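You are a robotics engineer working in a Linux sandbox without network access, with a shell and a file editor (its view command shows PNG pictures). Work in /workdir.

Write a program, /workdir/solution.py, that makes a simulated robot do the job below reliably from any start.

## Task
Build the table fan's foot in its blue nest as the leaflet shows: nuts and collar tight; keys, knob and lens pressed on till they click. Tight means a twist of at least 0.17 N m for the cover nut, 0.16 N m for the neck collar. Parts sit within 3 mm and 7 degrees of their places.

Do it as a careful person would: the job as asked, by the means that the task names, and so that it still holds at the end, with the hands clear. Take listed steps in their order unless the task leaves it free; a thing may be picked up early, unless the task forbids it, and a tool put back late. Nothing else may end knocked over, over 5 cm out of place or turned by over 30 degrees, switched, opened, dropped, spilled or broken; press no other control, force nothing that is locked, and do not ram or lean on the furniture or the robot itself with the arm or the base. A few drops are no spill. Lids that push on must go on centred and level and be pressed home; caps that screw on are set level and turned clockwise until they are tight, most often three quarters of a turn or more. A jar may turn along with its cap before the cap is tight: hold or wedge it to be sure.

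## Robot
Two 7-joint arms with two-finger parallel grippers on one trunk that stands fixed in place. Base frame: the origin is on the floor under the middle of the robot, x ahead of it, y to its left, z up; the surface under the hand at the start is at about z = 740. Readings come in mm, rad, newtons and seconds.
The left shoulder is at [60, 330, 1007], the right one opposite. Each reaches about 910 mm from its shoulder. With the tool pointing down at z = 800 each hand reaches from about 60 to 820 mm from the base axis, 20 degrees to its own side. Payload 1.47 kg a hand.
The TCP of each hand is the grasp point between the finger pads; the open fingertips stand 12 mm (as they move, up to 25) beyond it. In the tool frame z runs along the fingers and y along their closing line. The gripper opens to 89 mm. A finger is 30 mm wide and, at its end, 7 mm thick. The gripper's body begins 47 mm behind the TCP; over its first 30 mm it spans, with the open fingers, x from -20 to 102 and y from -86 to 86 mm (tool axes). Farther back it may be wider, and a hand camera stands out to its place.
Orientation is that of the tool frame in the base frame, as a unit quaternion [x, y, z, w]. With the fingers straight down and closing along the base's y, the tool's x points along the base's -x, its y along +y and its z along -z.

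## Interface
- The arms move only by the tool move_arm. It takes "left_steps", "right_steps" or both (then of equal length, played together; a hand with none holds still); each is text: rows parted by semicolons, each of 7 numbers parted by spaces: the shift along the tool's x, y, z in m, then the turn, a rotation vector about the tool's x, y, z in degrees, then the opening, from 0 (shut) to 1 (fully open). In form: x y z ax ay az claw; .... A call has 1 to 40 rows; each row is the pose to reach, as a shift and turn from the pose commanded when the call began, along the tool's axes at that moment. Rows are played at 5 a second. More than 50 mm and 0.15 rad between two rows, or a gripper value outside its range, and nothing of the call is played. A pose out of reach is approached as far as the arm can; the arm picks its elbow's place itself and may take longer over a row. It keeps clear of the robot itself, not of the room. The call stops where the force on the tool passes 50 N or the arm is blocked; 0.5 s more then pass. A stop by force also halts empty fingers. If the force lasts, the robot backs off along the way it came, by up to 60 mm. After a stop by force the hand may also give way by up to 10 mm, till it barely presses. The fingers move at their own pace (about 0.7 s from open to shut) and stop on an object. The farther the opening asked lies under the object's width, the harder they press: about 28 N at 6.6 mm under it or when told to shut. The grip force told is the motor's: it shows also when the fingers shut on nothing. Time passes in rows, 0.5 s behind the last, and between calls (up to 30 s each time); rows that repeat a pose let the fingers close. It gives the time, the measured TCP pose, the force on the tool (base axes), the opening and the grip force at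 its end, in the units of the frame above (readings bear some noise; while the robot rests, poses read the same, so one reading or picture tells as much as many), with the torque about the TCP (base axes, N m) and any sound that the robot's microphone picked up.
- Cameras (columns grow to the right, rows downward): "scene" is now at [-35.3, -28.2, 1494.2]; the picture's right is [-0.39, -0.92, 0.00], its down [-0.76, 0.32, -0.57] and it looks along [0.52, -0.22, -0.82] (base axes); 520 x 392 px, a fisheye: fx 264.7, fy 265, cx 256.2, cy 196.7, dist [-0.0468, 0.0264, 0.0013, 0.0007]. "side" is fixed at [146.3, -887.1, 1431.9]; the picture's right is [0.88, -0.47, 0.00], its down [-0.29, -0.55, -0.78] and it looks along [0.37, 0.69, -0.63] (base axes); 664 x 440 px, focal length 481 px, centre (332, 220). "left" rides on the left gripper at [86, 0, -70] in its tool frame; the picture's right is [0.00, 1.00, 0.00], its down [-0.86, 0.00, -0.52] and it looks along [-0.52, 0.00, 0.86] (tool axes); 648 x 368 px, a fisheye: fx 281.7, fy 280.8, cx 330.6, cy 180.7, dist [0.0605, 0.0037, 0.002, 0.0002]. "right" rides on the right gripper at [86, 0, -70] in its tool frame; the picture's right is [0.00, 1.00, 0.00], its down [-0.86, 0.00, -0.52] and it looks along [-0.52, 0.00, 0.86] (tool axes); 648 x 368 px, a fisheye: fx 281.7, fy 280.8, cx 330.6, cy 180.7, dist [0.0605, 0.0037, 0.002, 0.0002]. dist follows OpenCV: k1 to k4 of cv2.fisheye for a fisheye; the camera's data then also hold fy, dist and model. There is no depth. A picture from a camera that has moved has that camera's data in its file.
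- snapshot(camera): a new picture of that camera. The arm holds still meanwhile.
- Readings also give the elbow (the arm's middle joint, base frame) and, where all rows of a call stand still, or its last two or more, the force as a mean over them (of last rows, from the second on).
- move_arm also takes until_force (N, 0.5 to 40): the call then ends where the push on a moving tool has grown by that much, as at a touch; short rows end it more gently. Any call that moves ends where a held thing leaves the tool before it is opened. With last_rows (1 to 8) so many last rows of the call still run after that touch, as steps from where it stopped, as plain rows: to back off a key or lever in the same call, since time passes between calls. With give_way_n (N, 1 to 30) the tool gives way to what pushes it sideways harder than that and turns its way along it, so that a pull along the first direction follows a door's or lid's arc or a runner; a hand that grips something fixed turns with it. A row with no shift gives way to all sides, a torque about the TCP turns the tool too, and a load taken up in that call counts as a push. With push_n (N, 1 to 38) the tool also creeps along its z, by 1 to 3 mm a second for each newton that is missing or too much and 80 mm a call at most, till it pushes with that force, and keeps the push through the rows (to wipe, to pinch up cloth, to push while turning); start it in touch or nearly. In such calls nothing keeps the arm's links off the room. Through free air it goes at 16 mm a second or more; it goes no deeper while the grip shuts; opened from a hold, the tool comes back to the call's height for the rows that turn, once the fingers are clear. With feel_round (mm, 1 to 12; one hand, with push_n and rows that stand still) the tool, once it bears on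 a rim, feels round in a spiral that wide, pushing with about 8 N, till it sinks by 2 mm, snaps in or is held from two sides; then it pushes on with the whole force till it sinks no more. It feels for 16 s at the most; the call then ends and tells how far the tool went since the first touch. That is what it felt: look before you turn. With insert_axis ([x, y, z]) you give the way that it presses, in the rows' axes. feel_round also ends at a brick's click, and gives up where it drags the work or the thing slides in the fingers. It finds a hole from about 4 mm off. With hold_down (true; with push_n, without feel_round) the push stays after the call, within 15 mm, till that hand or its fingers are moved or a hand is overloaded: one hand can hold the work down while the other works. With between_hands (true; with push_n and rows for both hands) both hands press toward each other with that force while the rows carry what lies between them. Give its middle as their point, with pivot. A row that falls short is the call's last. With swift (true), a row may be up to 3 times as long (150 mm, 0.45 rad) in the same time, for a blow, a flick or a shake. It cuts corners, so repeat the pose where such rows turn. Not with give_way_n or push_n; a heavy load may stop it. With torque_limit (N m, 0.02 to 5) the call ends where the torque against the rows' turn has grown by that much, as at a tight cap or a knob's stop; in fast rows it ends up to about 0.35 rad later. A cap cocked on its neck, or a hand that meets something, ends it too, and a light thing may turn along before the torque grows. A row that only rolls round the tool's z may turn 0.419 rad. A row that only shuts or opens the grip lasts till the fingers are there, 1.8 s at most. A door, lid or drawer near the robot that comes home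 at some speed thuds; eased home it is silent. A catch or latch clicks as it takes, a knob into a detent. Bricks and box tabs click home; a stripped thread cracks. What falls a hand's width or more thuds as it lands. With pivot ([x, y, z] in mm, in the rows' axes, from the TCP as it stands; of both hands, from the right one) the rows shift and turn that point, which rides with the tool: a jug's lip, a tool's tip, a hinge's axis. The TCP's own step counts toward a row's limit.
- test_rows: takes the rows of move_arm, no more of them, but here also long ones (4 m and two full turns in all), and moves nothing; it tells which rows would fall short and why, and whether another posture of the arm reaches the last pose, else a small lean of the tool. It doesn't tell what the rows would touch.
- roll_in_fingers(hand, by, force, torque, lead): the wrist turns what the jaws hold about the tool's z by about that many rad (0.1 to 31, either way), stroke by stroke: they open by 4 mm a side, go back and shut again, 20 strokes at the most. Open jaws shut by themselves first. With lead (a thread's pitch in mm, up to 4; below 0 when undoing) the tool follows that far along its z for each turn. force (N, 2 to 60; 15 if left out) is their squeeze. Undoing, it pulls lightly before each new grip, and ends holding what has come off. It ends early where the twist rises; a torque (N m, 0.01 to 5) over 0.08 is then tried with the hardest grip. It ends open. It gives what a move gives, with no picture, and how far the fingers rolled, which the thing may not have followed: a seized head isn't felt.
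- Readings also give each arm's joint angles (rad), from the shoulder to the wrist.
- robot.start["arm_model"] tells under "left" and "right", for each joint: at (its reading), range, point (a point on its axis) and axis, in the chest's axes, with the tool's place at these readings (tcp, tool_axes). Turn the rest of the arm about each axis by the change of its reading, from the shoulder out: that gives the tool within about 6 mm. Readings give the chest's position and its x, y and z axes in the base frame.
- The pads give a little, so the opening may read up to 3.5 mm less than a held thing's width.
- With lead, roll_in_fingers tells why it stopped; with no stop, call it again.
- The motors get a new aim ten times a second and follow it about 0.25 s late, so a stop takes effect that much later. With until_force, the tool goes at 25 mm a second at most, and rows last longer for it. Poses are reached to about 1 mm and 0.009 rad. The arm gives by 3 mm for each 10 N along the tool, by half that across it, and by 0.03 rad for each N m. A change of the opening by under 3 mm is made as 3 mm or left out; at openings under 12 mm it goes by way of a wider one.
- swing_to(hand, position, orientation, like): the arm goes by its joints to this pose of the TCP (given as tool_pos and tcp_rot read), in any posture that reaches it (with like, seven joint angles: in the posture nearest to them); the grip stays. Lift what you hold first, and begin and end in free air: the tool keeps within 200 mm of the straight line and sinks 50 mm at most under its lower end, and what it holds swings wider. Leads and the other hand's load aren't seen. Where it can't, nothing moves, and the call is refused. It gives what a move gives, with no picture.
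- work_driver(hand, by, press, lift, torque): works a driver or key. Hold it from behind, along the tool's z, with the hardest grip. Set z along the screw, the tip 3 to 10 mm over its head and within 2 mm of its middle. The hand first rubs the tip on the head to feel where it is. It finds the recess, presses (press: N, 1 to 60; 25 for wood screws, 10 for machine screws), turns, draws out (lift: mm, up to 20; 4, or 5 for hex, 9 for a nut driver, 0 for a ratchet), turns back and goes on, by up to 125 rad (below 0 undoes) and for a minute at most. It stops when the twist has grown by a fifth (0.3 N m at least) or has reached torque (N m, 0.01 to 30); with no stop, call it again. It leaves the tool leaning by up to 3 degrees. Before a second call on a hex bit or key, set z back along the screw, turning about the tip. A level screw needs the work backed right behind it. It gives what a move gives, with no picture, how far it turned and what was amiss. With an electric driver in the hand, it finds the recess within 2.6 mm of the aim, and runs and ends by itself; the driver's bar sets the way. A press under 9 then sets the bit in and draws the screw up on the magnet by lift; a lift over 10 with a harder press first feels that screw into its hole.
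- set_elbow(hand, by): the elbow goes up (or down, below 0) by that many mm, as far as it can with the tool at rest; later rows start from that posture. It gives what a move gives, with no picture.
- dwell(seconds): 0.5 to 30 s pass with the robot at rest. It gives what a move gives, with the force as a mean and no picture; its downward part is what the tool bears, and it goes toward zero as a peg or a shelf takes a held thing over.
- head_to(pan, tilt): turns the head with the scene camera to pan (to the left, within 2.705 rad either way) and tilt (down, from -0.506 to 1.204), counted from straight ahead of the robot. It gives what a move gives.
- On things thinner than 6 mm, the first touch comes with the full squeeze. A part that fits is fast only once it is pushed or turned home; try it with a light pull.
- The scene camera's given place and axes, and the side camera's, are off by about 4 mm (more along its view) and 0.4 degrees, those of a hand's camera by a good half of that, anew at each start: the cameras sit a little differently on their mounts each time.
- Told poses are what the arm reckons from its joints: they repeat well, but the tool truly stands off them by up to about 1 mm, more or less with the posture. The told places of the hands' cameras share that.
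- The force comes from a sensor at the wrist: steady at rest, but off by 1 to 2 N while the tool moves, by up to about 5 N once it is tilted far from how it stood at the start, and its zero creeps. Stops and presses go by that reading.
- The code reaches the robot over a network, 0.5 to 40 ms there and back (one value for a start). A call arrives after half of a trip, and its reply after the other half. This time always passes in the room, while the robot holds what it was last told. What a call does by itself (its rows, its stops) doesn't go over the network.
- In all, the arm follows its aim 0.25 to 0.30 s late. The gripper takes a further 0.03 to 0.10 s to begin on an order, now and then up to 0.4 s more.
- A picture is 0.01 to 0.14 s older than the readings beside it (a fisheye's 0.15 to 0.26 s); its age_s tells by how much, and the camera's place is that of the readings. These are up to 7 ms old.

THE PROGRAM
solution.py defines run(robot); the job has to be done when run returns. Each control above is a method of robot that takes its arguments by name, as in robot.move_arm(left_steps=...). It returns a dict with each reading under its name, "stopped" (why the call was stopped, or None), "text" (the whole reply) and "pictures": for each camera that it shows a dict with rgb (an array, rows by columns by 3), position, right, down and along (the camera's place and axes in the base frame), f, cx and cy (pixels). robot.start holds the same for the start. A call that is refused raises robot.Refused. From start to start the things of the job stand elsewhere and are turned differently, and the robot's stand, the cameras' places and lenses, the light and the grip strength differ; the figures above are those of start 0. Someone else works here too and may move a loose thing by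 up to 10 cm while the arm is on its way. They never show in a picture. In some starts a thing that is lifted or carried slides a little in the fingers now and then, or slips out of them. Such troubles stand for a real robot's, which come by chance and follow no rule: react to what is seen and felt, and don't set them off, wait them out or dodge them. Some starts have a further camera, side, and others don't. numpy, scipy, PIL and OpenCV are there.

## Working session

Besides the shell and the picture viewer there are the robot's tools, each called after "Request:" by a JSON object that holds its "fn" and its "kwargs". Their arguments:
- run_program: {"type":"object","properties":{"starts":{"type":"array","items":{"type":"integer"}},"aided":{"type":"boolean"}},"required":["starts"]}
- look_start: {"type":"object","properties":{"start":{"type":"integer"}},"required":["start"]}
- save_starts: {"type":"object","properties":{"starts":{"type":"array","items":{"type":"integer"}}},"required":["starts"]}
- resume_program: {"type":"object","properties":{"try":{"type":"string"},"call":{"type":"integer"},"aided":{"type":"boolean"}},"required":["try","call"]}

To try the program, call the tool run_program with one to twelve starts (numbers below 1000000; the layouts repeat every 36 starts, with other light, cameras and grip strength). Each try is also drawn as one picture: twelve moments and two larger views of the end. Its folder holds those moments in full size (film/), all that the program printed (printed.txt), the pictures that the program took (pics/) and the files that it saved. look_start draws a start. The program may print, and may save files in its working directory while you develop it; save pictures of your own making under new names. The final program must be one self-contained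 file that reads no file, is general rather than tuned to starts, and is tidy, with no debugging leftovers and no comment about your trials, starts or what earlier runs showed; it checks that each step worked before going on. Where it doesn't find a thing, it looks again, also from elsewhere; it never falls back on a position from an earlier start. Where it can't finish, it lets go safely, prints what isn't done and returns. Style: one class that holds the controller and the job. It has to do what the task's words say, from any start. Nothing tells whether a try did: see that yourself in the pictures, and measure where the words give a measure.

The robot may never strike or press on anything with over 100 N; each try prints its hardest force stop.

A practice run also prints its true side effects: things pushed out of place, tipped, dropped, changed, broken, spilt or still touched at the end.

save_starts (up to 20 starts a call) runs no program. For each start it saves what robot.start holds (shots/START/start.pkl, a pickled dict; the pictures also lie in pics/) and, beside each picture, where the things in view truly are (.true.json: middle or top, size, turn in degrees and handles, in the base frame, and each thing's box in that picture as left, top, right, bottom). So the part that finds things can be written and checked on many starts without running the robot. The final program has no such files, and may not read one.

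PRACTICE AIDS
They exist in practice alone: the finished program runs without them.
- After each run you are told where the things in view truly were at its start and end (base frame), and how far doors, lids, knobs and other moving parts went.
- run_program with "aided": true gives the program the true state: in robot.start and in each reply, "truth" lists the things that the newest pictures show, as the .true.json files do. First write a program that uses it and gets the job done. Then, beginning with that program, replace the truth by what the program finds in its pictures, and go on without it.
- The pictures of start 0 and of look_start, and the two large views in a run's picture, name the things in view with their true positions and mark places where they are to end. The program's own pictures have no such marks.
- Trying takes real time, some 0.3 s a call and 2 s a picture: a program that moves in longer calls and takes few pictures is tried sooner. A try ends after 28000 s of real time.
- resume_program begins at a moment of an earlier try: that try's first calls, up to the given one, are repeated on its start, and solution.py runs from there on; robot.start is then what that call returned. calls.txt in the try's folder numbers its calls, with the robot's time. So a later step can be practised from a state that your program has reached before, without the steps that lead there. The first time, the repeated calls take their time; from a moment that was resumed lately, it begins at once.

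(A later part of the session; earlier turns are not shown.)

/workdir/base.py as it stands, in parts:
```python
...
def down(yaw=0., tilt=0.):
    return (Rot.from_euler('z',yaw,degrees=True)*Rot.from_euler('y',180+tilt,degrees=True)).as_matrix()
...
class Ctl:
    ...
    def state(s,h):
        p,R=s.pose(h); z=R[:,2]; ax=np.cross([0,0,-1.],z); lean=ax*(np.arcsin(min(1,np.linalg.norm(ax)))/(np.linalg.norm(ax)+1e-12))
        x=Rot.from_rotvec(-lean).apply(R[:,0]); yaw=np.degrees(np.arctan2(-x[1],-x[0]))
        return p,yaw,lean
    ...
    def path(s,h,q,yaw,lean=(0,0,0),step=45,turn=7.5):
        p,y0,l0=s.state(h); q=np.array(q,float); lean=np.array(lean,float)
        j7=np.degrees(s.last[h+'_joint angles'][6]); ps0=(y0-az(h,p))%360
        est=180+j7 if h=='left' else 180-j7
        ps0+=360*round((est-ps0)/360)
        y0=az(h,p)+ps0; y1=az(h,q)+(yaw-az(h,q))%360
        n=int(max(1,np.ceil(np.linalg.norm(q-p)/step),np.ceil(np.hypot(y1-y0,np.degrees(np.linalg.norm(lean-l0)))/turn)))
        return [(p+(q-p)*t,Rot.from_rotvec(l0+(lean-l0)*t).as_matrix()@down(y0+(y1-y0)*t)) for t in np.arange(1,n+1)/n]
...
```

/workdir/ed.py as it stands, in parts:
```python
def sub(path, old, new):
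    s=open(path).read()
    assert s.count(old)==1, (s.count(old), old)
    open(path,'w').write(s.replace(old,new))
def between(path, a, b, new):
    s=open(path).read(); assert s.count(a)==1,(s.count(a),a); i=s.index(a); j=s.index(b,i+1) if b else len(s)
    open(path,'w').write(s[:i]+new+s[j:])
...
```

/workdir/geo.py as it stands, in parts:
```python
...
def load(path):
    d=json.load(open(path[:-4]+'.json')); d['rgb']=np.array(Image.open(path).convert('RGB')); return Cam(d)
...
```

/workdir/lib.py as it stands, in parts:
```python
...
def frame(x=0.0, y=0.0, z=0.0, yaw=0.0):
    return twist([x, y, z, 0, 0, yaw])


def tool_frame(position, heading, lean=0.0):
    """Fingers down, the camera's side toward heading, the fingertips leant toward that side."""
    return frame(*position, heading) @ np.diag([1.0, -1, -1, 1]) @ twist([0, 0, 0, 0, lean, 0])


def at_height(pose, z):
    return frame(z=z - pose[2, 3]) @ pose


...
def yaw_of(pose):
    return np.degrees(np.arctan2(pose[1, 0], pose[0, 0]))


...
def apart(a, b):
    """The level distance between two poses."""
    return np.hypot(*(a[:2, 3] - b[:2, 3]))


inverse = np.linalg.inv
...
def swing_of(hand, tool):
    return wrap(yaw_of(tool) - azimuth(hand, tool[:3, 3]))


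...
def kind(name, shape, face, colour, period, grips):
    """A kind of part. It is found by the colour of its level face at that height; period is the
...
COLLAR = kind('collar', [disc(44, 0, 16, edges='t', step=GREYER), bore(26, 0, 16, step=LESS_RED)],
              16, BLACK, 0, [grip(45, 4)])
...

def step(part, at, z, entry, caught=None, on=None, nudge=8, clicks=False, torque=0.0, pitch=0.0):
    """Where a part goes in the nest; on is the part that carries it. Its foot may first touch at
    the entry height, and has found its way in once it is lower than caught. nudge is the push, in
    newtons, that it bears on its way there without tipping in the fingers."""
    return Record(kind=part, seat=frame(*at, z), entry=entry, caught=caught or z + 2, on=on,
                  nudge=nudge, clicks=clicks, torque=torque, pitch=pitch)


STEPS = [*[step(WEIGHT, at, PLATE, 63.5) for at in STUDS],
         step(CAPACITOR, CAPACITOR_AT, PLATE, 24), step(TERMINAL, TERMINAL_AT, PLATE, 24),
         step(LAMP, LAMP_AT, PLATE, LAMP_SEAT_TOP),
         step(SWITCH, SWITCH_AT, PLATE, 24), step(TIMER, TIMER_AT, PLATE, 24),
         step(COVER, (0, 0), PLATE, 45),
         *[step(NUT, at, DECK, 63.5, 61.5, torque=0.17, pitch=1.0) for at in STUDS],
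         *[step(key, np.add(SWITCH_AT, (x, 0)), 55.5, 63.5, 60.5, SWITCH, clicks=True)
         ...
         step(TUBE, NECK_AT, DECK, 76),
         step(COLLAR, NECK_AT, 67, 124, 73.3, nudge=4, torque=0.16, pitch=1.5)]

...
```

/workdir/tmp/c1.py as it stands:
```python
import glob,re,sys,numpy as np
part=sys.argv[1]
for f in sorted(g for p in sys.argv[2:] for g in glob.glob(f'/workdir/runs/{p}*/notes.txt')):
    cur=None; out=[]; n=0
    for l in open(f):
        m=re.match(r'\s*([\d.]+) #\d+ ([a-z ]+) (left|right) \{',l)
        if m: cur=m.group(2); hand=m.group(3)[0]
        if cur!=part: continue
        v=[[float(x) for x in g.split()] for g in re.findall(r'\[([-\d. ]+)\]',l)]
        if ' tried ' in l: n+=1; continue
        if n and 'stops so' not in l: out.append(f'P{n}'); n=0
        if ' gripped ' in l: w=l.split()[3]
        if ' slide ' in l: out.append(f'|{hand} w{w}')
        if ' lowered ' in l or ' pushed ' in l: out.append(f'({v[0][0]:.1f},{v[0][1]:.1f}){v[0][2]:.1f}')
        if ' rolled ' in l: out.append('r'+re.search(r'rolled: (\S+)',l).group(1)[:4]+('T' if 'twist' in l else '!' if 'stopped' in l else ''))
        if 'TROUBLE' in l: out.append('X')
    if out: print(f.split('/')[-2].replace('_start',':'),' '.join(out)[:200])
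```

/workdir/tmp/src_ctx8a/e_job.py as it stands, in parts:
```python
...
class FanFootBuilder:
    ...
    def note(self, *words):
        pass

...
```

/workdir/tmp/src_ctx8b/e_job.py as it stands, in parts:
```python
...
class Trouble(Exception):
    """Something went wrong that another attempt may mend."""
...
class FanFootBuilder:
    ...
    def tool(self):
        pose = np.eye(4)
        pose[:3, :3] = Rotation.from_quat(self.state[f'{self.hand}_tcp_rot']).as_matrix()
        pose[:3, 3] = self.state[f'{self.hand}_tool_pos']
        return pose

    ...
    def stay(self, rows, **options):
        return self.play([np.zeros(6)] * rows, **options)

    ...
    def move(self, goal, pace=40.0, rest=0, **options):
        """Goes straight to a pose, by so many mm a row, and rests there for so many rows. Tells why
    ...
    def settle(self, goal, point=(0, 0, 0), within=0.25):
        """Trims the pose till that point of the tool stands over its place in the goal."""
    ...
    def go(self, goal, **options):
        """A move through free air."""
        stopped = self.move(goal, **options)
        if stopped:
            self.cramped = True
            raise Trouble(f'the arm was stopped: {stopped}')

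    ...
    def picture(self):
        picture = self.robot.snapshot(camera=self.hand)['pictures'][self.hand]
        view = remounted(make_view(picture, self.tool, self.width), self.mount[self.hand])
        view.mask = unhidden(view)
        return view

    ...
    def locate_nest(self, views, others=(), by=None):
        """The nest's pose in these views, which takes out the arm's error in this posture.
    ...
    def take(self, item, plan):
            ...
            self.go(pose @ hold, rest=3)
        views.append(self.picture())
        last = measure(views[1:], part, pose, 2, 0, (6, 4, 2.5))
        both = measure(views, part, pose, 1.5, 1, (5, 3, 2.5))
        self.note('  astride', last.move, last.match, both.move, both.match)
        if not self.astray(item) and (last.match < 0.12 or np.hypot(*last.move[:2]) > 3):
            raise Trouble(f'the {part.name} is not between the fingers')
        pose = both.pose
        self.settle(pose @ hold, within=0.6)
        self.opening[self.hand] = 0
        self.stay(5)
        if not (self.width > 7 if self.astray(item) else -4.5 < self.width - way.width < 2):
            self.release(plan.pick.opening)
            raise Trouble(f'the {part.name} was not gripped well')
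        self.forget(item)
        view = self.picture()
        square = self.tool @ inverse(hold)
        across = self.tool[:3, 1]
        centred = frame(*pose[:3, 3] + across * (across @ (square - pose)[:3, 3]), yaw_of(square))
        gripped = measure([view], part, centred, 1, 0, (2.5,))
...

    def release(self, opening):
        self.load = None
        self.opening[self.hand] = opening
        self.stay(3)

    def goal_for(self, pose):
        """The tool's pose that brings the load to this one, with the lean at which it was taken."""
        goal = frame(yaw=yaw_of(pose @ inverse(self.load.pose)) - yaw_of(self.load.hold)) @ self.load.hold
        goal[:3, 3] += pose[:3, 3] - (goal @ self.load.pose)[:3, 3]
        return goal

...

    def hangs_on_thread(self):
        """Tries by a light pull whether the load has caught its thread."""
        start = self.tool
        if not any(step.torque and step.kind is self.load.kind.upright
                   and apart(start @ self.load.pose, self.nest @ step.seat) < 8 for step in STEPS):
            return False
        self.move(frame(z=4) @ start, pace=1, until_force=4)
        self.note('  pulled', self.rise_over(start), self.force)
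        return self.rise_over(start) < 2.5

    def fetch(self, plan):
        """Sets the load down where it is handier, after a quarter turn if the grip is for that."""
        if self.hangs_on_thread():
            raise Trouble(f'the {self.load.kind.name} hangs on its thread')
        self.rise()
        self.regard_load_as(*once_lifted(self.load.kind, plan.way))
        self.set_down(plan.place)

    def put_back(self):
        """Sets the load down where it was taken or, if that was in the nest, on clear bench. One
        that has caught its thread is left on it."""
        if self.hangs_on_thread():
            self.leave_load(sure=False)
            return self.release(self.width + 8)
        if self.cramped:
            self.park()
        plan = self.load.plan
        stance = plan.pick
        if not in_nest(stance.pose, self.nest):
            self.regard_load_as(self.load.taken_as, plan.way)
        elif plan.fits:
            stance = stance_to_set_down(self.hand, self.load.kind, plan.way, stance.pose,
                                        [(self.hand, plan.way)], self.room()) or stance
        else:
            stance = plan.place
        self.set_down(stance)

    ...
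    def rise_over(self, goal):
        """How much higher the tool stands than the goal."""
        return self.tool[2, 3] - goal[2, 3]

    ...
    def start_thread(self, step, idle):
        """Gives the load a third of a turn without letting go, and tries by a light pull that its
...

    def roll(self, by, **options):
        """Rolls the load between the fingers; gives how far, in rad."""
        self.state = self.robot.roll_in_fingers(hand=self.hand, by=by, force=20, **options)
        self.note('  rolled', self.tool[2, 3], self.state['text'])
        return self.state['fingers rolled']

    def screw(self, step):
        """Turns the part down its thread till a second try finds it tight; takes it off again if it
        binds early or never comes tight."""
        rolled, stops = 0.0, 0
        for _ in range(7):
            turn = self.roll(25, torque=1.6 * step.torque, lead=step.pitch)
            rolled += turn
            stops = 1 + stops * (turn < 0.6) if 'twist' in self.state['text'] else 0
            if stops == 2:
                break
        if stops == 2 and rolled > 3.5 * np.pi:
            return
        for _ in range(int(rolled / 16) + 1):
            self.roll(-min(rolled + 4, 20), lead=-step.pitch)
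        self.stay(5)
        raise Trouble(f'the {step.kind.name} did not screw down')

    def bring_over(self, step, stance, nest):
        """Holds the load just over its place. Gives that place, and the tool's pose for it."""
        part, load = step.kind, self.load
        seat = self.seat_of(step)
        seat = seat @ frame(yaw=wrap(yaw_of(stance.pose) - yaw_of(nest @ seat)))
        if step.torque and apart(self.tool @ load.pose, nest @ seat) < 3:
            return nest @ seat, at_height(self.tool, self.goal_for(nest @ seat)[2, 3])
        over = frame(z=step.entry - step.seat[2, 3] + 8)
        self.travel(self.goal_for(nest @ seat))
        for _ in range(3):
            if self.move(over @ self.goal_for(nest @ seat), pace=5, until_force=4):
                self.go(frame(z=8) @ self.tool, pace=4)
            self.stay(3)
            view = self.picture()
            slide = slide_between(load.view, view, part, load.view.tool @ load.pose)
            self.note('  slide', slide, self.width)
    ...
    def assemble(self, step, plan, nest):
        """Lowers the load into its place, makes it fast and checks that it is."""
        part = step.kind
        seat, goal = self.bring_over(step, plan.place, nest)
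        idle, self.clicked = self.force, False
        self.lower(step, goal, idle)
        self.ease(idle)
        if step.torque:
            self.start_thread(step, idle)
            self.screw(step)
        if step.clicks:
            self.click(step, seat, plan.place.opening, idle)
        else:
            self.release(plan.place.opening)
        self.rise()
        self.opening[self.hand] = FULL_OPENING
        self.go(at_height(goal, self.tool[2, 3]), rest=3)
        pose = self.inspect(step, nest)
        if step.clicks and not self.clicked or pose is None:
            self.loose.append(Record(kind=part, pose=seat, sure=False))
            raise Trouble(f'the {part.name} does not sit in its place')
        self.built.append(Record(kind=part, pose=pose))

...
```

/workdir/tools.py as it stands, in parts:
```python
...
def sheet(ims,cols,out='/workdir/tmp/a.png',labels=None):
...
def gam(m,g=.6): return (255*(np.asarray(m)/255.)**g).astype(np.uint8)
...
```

```bash
cd /workdir && cat > tmp/c2.py <<'E'
import sys; sys.path.insert(0,'/workdir')
from tools import *
def entries(folder):
    D=pickle.load(open(f'{folder}/log.pkl','rb'))
    P=[f for f in sorted(glob.glob(f'{folder}/pics/*.png'),key=lambda f:int(f.split('/')[-1].split('_')[0])) if '/000_' not in f and ('left' in f or 'right' in f)]
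    return [dict(m,file=f) for f,m in zip(P,D['log'])]
if __name__=='__main__':
    ims=[[],[]]; lab=[[],[]]
    for r in ('033_start12','033_start13','033_start16','035_start128','035_start131'):
        L=[m for m in entries('/workdir/runs/'+r) if m['step']==18]
        i=[k for k,m in enumerate(L) if m['where'][0]=='carry_out' and L[k-1]['where'][0]=='bring_over'][0]
        for j,m in enumerate((L[i-1],L[i])):
            im=np.array(Image.open(m['file']).convert('RGB'))[130:330,235:425]; ims[j].append(cv2.resize(gam(im,.6),None,fx=2,fy=2,interpolation=cv2.INTER_CUBIC)); lab[j].append(r+' %d'%m['time'])
    sheet(ims[0]+ims[1],5,labels=lab[0]+lab[1])
E
python3 tmp/c2.py
```

```text
(no output)
```

View /workdir/tmp/a.png

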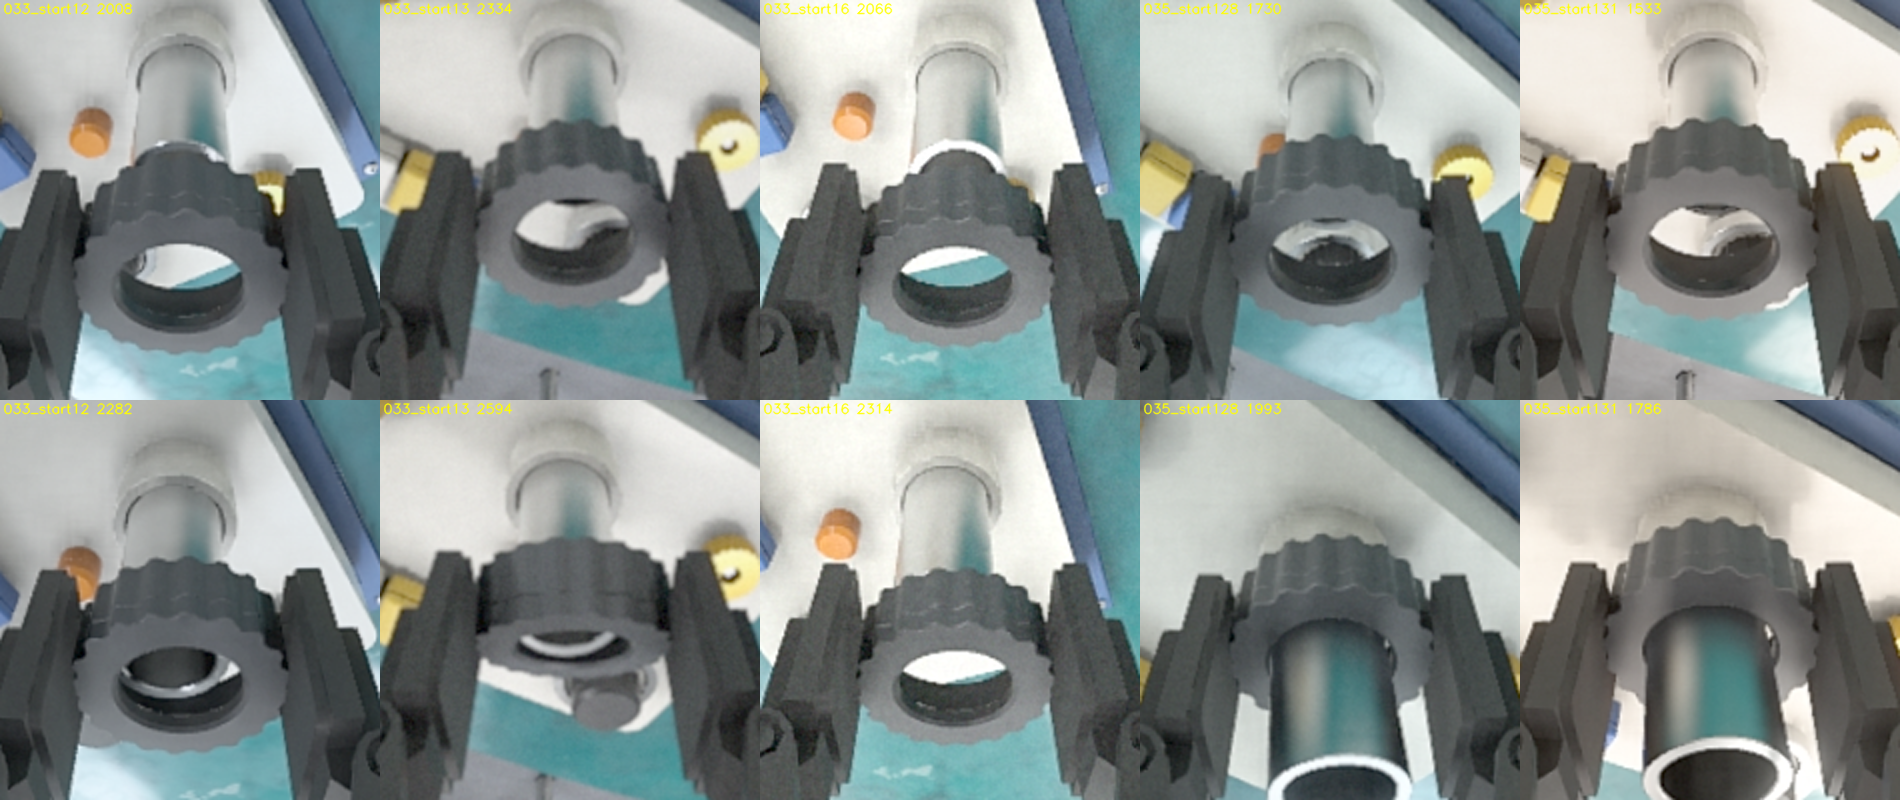

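```bash
cd /workdir && python3 - <<'E'
from ed import *
between(E,'    def hangs_on_thread(self):','    def fetch(self','''    def is_captive(self):
        """Whether the load has passed over the tube or, as a light pull shows, has caught its thread."""
        start = self.tool
        pose = inverse(self.nest) @ start @ self.load.pose
        for step in STEPS:
            if step.torque and step.kind is self.load.kind.upright and apart(pose, step.seat) < 8:
                if pose[2, 3] + step.kind.height < step.entry:
                    return True
                self.move(frame(z=4) @ start, pace=1, until_force=4)
                self.note('  pulled', self.rise_over(start), self.force)
                return self.rise_over(start) < 2.5
        return False

''')
s=open(E).read().replace('self.hangs_on_thread()','self.is_captive()').replace("hangs on its thread')","is held in its place')").replace("that has caught its thread is left on it.","that is held in its place is left there."); open(E,'w').write(s)
between(E,'    def screw(self, step):','    def bring_over(','''    def screw(self, step, home):
        """Turns the load down its thread till a second try finds it tight; takes it off again if it
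        binds early or never comes tight. home is where the tool is to end."""
        length = min(self.tool[2, 3] - home[2], step.thread)
        rolled, stops = 0.0, 0
        for _ in range(12):
            left = length - step.pitch * rolled / (2 * np.pi)
            self.reach_round(home + [0, 0, max(left, 0)], yaw_of(self.tool))
            turn = self.roll(13, torque=1.6 * step.torque, lead=step.pitch)
            rolled += turn
            stops = 1 + stops * (turn < 0.6) if 'twist' in self.state['text'] else 0
            if stops == 2:
                break
        if stops == 2 and left < 2.2:
            return
        self.roll(-min(rolled + 4, 20), lead=-step.pitch)
        self.shut()
        raise Trouble(f'the {step.kind.name} did not screw down')

''')
sub(E,'''    def roll(self, by''','''    def reach_round(self, position, heading):
        """Opens the fingers round the load, if it is still there, and brings them to that place."""
        self.opening[self.hand] = min(self.width, self.load.width) + 9
        self.stay(3)
        self.settle(tool_frame(position, heading))

    def centre(self, step, home):
        """Squeezes the load from two sides, so that it drops level onto its thread when let go."""
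        position = [*home[:2], min(self.tool[2, 3], home[2] + step.thread)]
        for _ in range(2):
            self.reach_round(position, yaw_of(self.tool) + (90 if swing_of(self.hand, self.tool) < 45 else -90))
            self.shut()
            self.note('  centred', self.width, self.force); self.picture()

    def roll(self, by''')
sub(E,'''    def release(self, opening):''','''    def shut(self):
        self.opening[self.hand] = 0
        self.stay(5)

    def release(self, opening):''')
sub(E,'''        self.settle(pose @ hold, within=0.6)
        self.opening[self.hand] = 0
        self.stay(5)
''','''        self.settle(pose @ hold, within=0.6)
        self.shut()
''')
sub(E,'''            return nest @ seat, at_height(self.tool, self.goal_for(nest @ seat)[2, 3])
''','''            nest = self.locate_nest([load.view], [(part.shape, self.tool @ load.pose)])
            return nest @ seat, at_height(self.tool, self.goal_for(nest @ seat)[2, 3])
''')
sub(E,'''            self.start_thread(step, idle)
            self.screw(step)
''','''            home = np.r_[seat[:2, 3], goal[2, 3]]
            if part is COLLAR:
                self.centre(step, home)
            else:
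                self.start_thread(step, idle)
            self.screw(step, home)
''')
sub(B,'torque=0.0, pitch=0.0):','torque=0.0, pitch=0.0, thread=0.0):')
sub(B,'''without tipping in the fingers."""''','''without tipping in the fingers; thread is how far it
    screws down."""''')
sub(B,'torque=torque, pitch=pitch)','torque=torque, pitch=pitch, thread=thread)')
sub(B,'torque=0.17, pitch=1.0)','torque=0.17, pitch=1.0, thread=6)')
sub(B,'67, 124, 73.3, nudge=4, torque=0.16, pitch=1.5)','67, 124, 80, nudge=4, torque=0.16, pitch=1.5, thread=4.5)')
E
grep -n "def start_thread" -A18 src/e_job.py | tail -6; python3 tmp/c1.py nut 034 035 | cut -c1-150 | head -24; cat tmp/x4.py
```

```text
603-        self.ease(idle)
604-
605-    def reach_round(self, position, heading):
606-        """Opens the fingers round the load, if it is still there, and brings them to that place."""
607-        self.opening[self.hand] = min(self.width, self.load.width) + 9
608-        self.stay(3)
034:14 |l w22.80 (-0.1,0.0)-6.1 r19.8 r14.9T r0.01T |l w22.80 (-0.5,-0.4)-6.1 r19.8 r16.3T r0.01T
034:23 |l w22.00 (0.1,-0.4)-5.7 r19.8 r15.7 r0.01T r0.01T X |l w22.30 (0.1,-0.2)-6.3 r16.7 r18.6 r0.01T r0.01T
034:26 |l w22.90 (0.2,-0.4)-6.2 r20.0 r15.7T r0.01T |l w22.00 (-0.1,0.2)-6.8 X |l w21.10 (-0.1,0.2)-6.4 r19.7 r15.7T r0.01T
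034:28 |l w22.30 (-0.3,0.5)-6.6 r16.7 r18.8 r0.17T r0.01T |r w21.20 (0.1,0.5)-6.3 r16.7 r18.8 r0.12T r0.01T
034:29 |l w22.80 (0.3,-0.1)-7.6 (0.5,-0.1)-5.0 r16.9 r15.7 r3.17T r0.01T X |l w22.40 (0.0,-0.1)-5.9 r16.7 r18.8 r0.17T r0.01T
034:30 X |l w22.90 (-0.0,0.7)-5.7 r19.7 r16.5T r0.0T |r w22.90 (-0.2,0.5)-6.2 r19.8 r16.3T r0.01T
034:31 |l w22.40 (-0.1,-0.4)-5.5 r16.7 r18.1T r0.01T |l w22.40 (-0.1,-0.2)-5.7 r16.7 r18.8 r0.17T r0.01T
034:32 |l w22.80 (-0.6,-0.6)-5.8 r19.8 r15.7T r0.01T X |r w21.10 (0.2,-0.2)-6.3 r20.0 r15.0T r0.01T
034:33 |l w21.90 (0.1,-0.2)-6.6 r19.7 r16.4T r0.01T X X |r w22.80 (0.0,-0.5)-5.9 r19.7 r15.7T r0.01T
034:34 |l w22.70 (0.1,-0.2)-6.7 r19.8 r15.0T r0.01T |l w22.70 (0.5,-0.3)-6.3 r19.8 r15.0T r0.01T
034:35 |l w22.40 (0.1,-0.2)-5.3 r19.8 r15.0T r0.01T |r w21.20 (-0.1,-0.2)-5.8 r19.5 r15.9T r0.01T
035:120 |l w22.80 (-0.3,0.0)-6.2 r20.0 r15.7T r0.01T |l w22.80 (-0.2,-0.0)-5.9 r20.0 r16.7T r0.01T
035:121 |r w22.80 (0.0,-0.6)-6.2 r19.3 r16.7T r0.01T |r w22.80 (0.3,-0.0)-6.5 r19.8 r16.4T r9.63 r0.03! r0.03! r0.03! r0.03! r0.0! r0.0! r0.0! X (0.0,
035:122 |l w22.90 (0.6,-0.1)-6.2 r19.8 r16.7T r0.01T |l w22.90 (0.2,0.3)-6.4 r19.8 r15.7T r0.01T
035:123 |l w21.30 (-0.1,0.1)-6.7 r16.7 r18.8 r0.01T r0.01T |r w21.30 (-0.1,-0.2)-6.2 r16.7 r18.8 r0.01T r0.01T
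035:124 |r w22.80 (0.3,0.0)-5.9 r19.7 r16.4T r0.0T |l w22.40 (-0.2,-0.5)-6.2 r16.7 r18.6 r0.03T r0.01T
035:125 |r w22.80 (-0.0,-0.7)-6.3 r19.5 r16.5T r0.01T |l w22.80 (0.2,-0.0)-8.4 (-0.3,-0.6)-6.0 r19.7 r16.9T r0.01T
035:126 |r w21.10 (0.1,0.2)-6.3 r19.7 r15.7T r0.01T |r w22.70 (-0.6,0.5)-6.2 r16.7 r18.8 r0.34T r0.01T
035:127 |l w21.30 (0.0,0.1)-6.0 r16.9 r18.6 r0.01T r0.01T |l w21.30 (0.3,-0.2)-6.5 r19.7 r15.7T r0.01T
035:128 |l w22.80 (-0.1,0.1)-5.8 r20.0 r16.0T r0.01T |l w22.80 (0.3,-0.1)-8.0 (0.2,0.1)-6.5 r19.7 r15.3 r0.66T r0.01T
035:129 |l w22.40 (-0.2,0.2)-6.0 r20.0 r15.7T r0.01T |l w22.80 (0.3,-0.3)-6.8 r19.8 r16.4T r0.83T r0.01T
035:130 |r w22.40 (0.4,-0.2)-5.7 r19.5 r16.5T r0.01T |l w22.80 (-0.3,-0.1)-5.7 r16.5 r18.8 r1.62T r0.01T
035:131 |l w22.00 (0.8,0.1)-5.8 r19.8 r15.7T r0.01T |l w22.80 (0.2,-0.4)-8.3 (0.3,-0.4)-6.2 r19.8 r16.7T r0.01T

STEPS[:] = [_ALL[i] for i in (0, 3, 4, 5, 6, 7, 10, 13, 15, 16)]
def _take_stock(self, views):
    self.loose = find_parts(views, [s.kind for s in _ALL], self.nest, self.fixed_things())[0]
FanFootBuilder.take_stock = _take_stock
```

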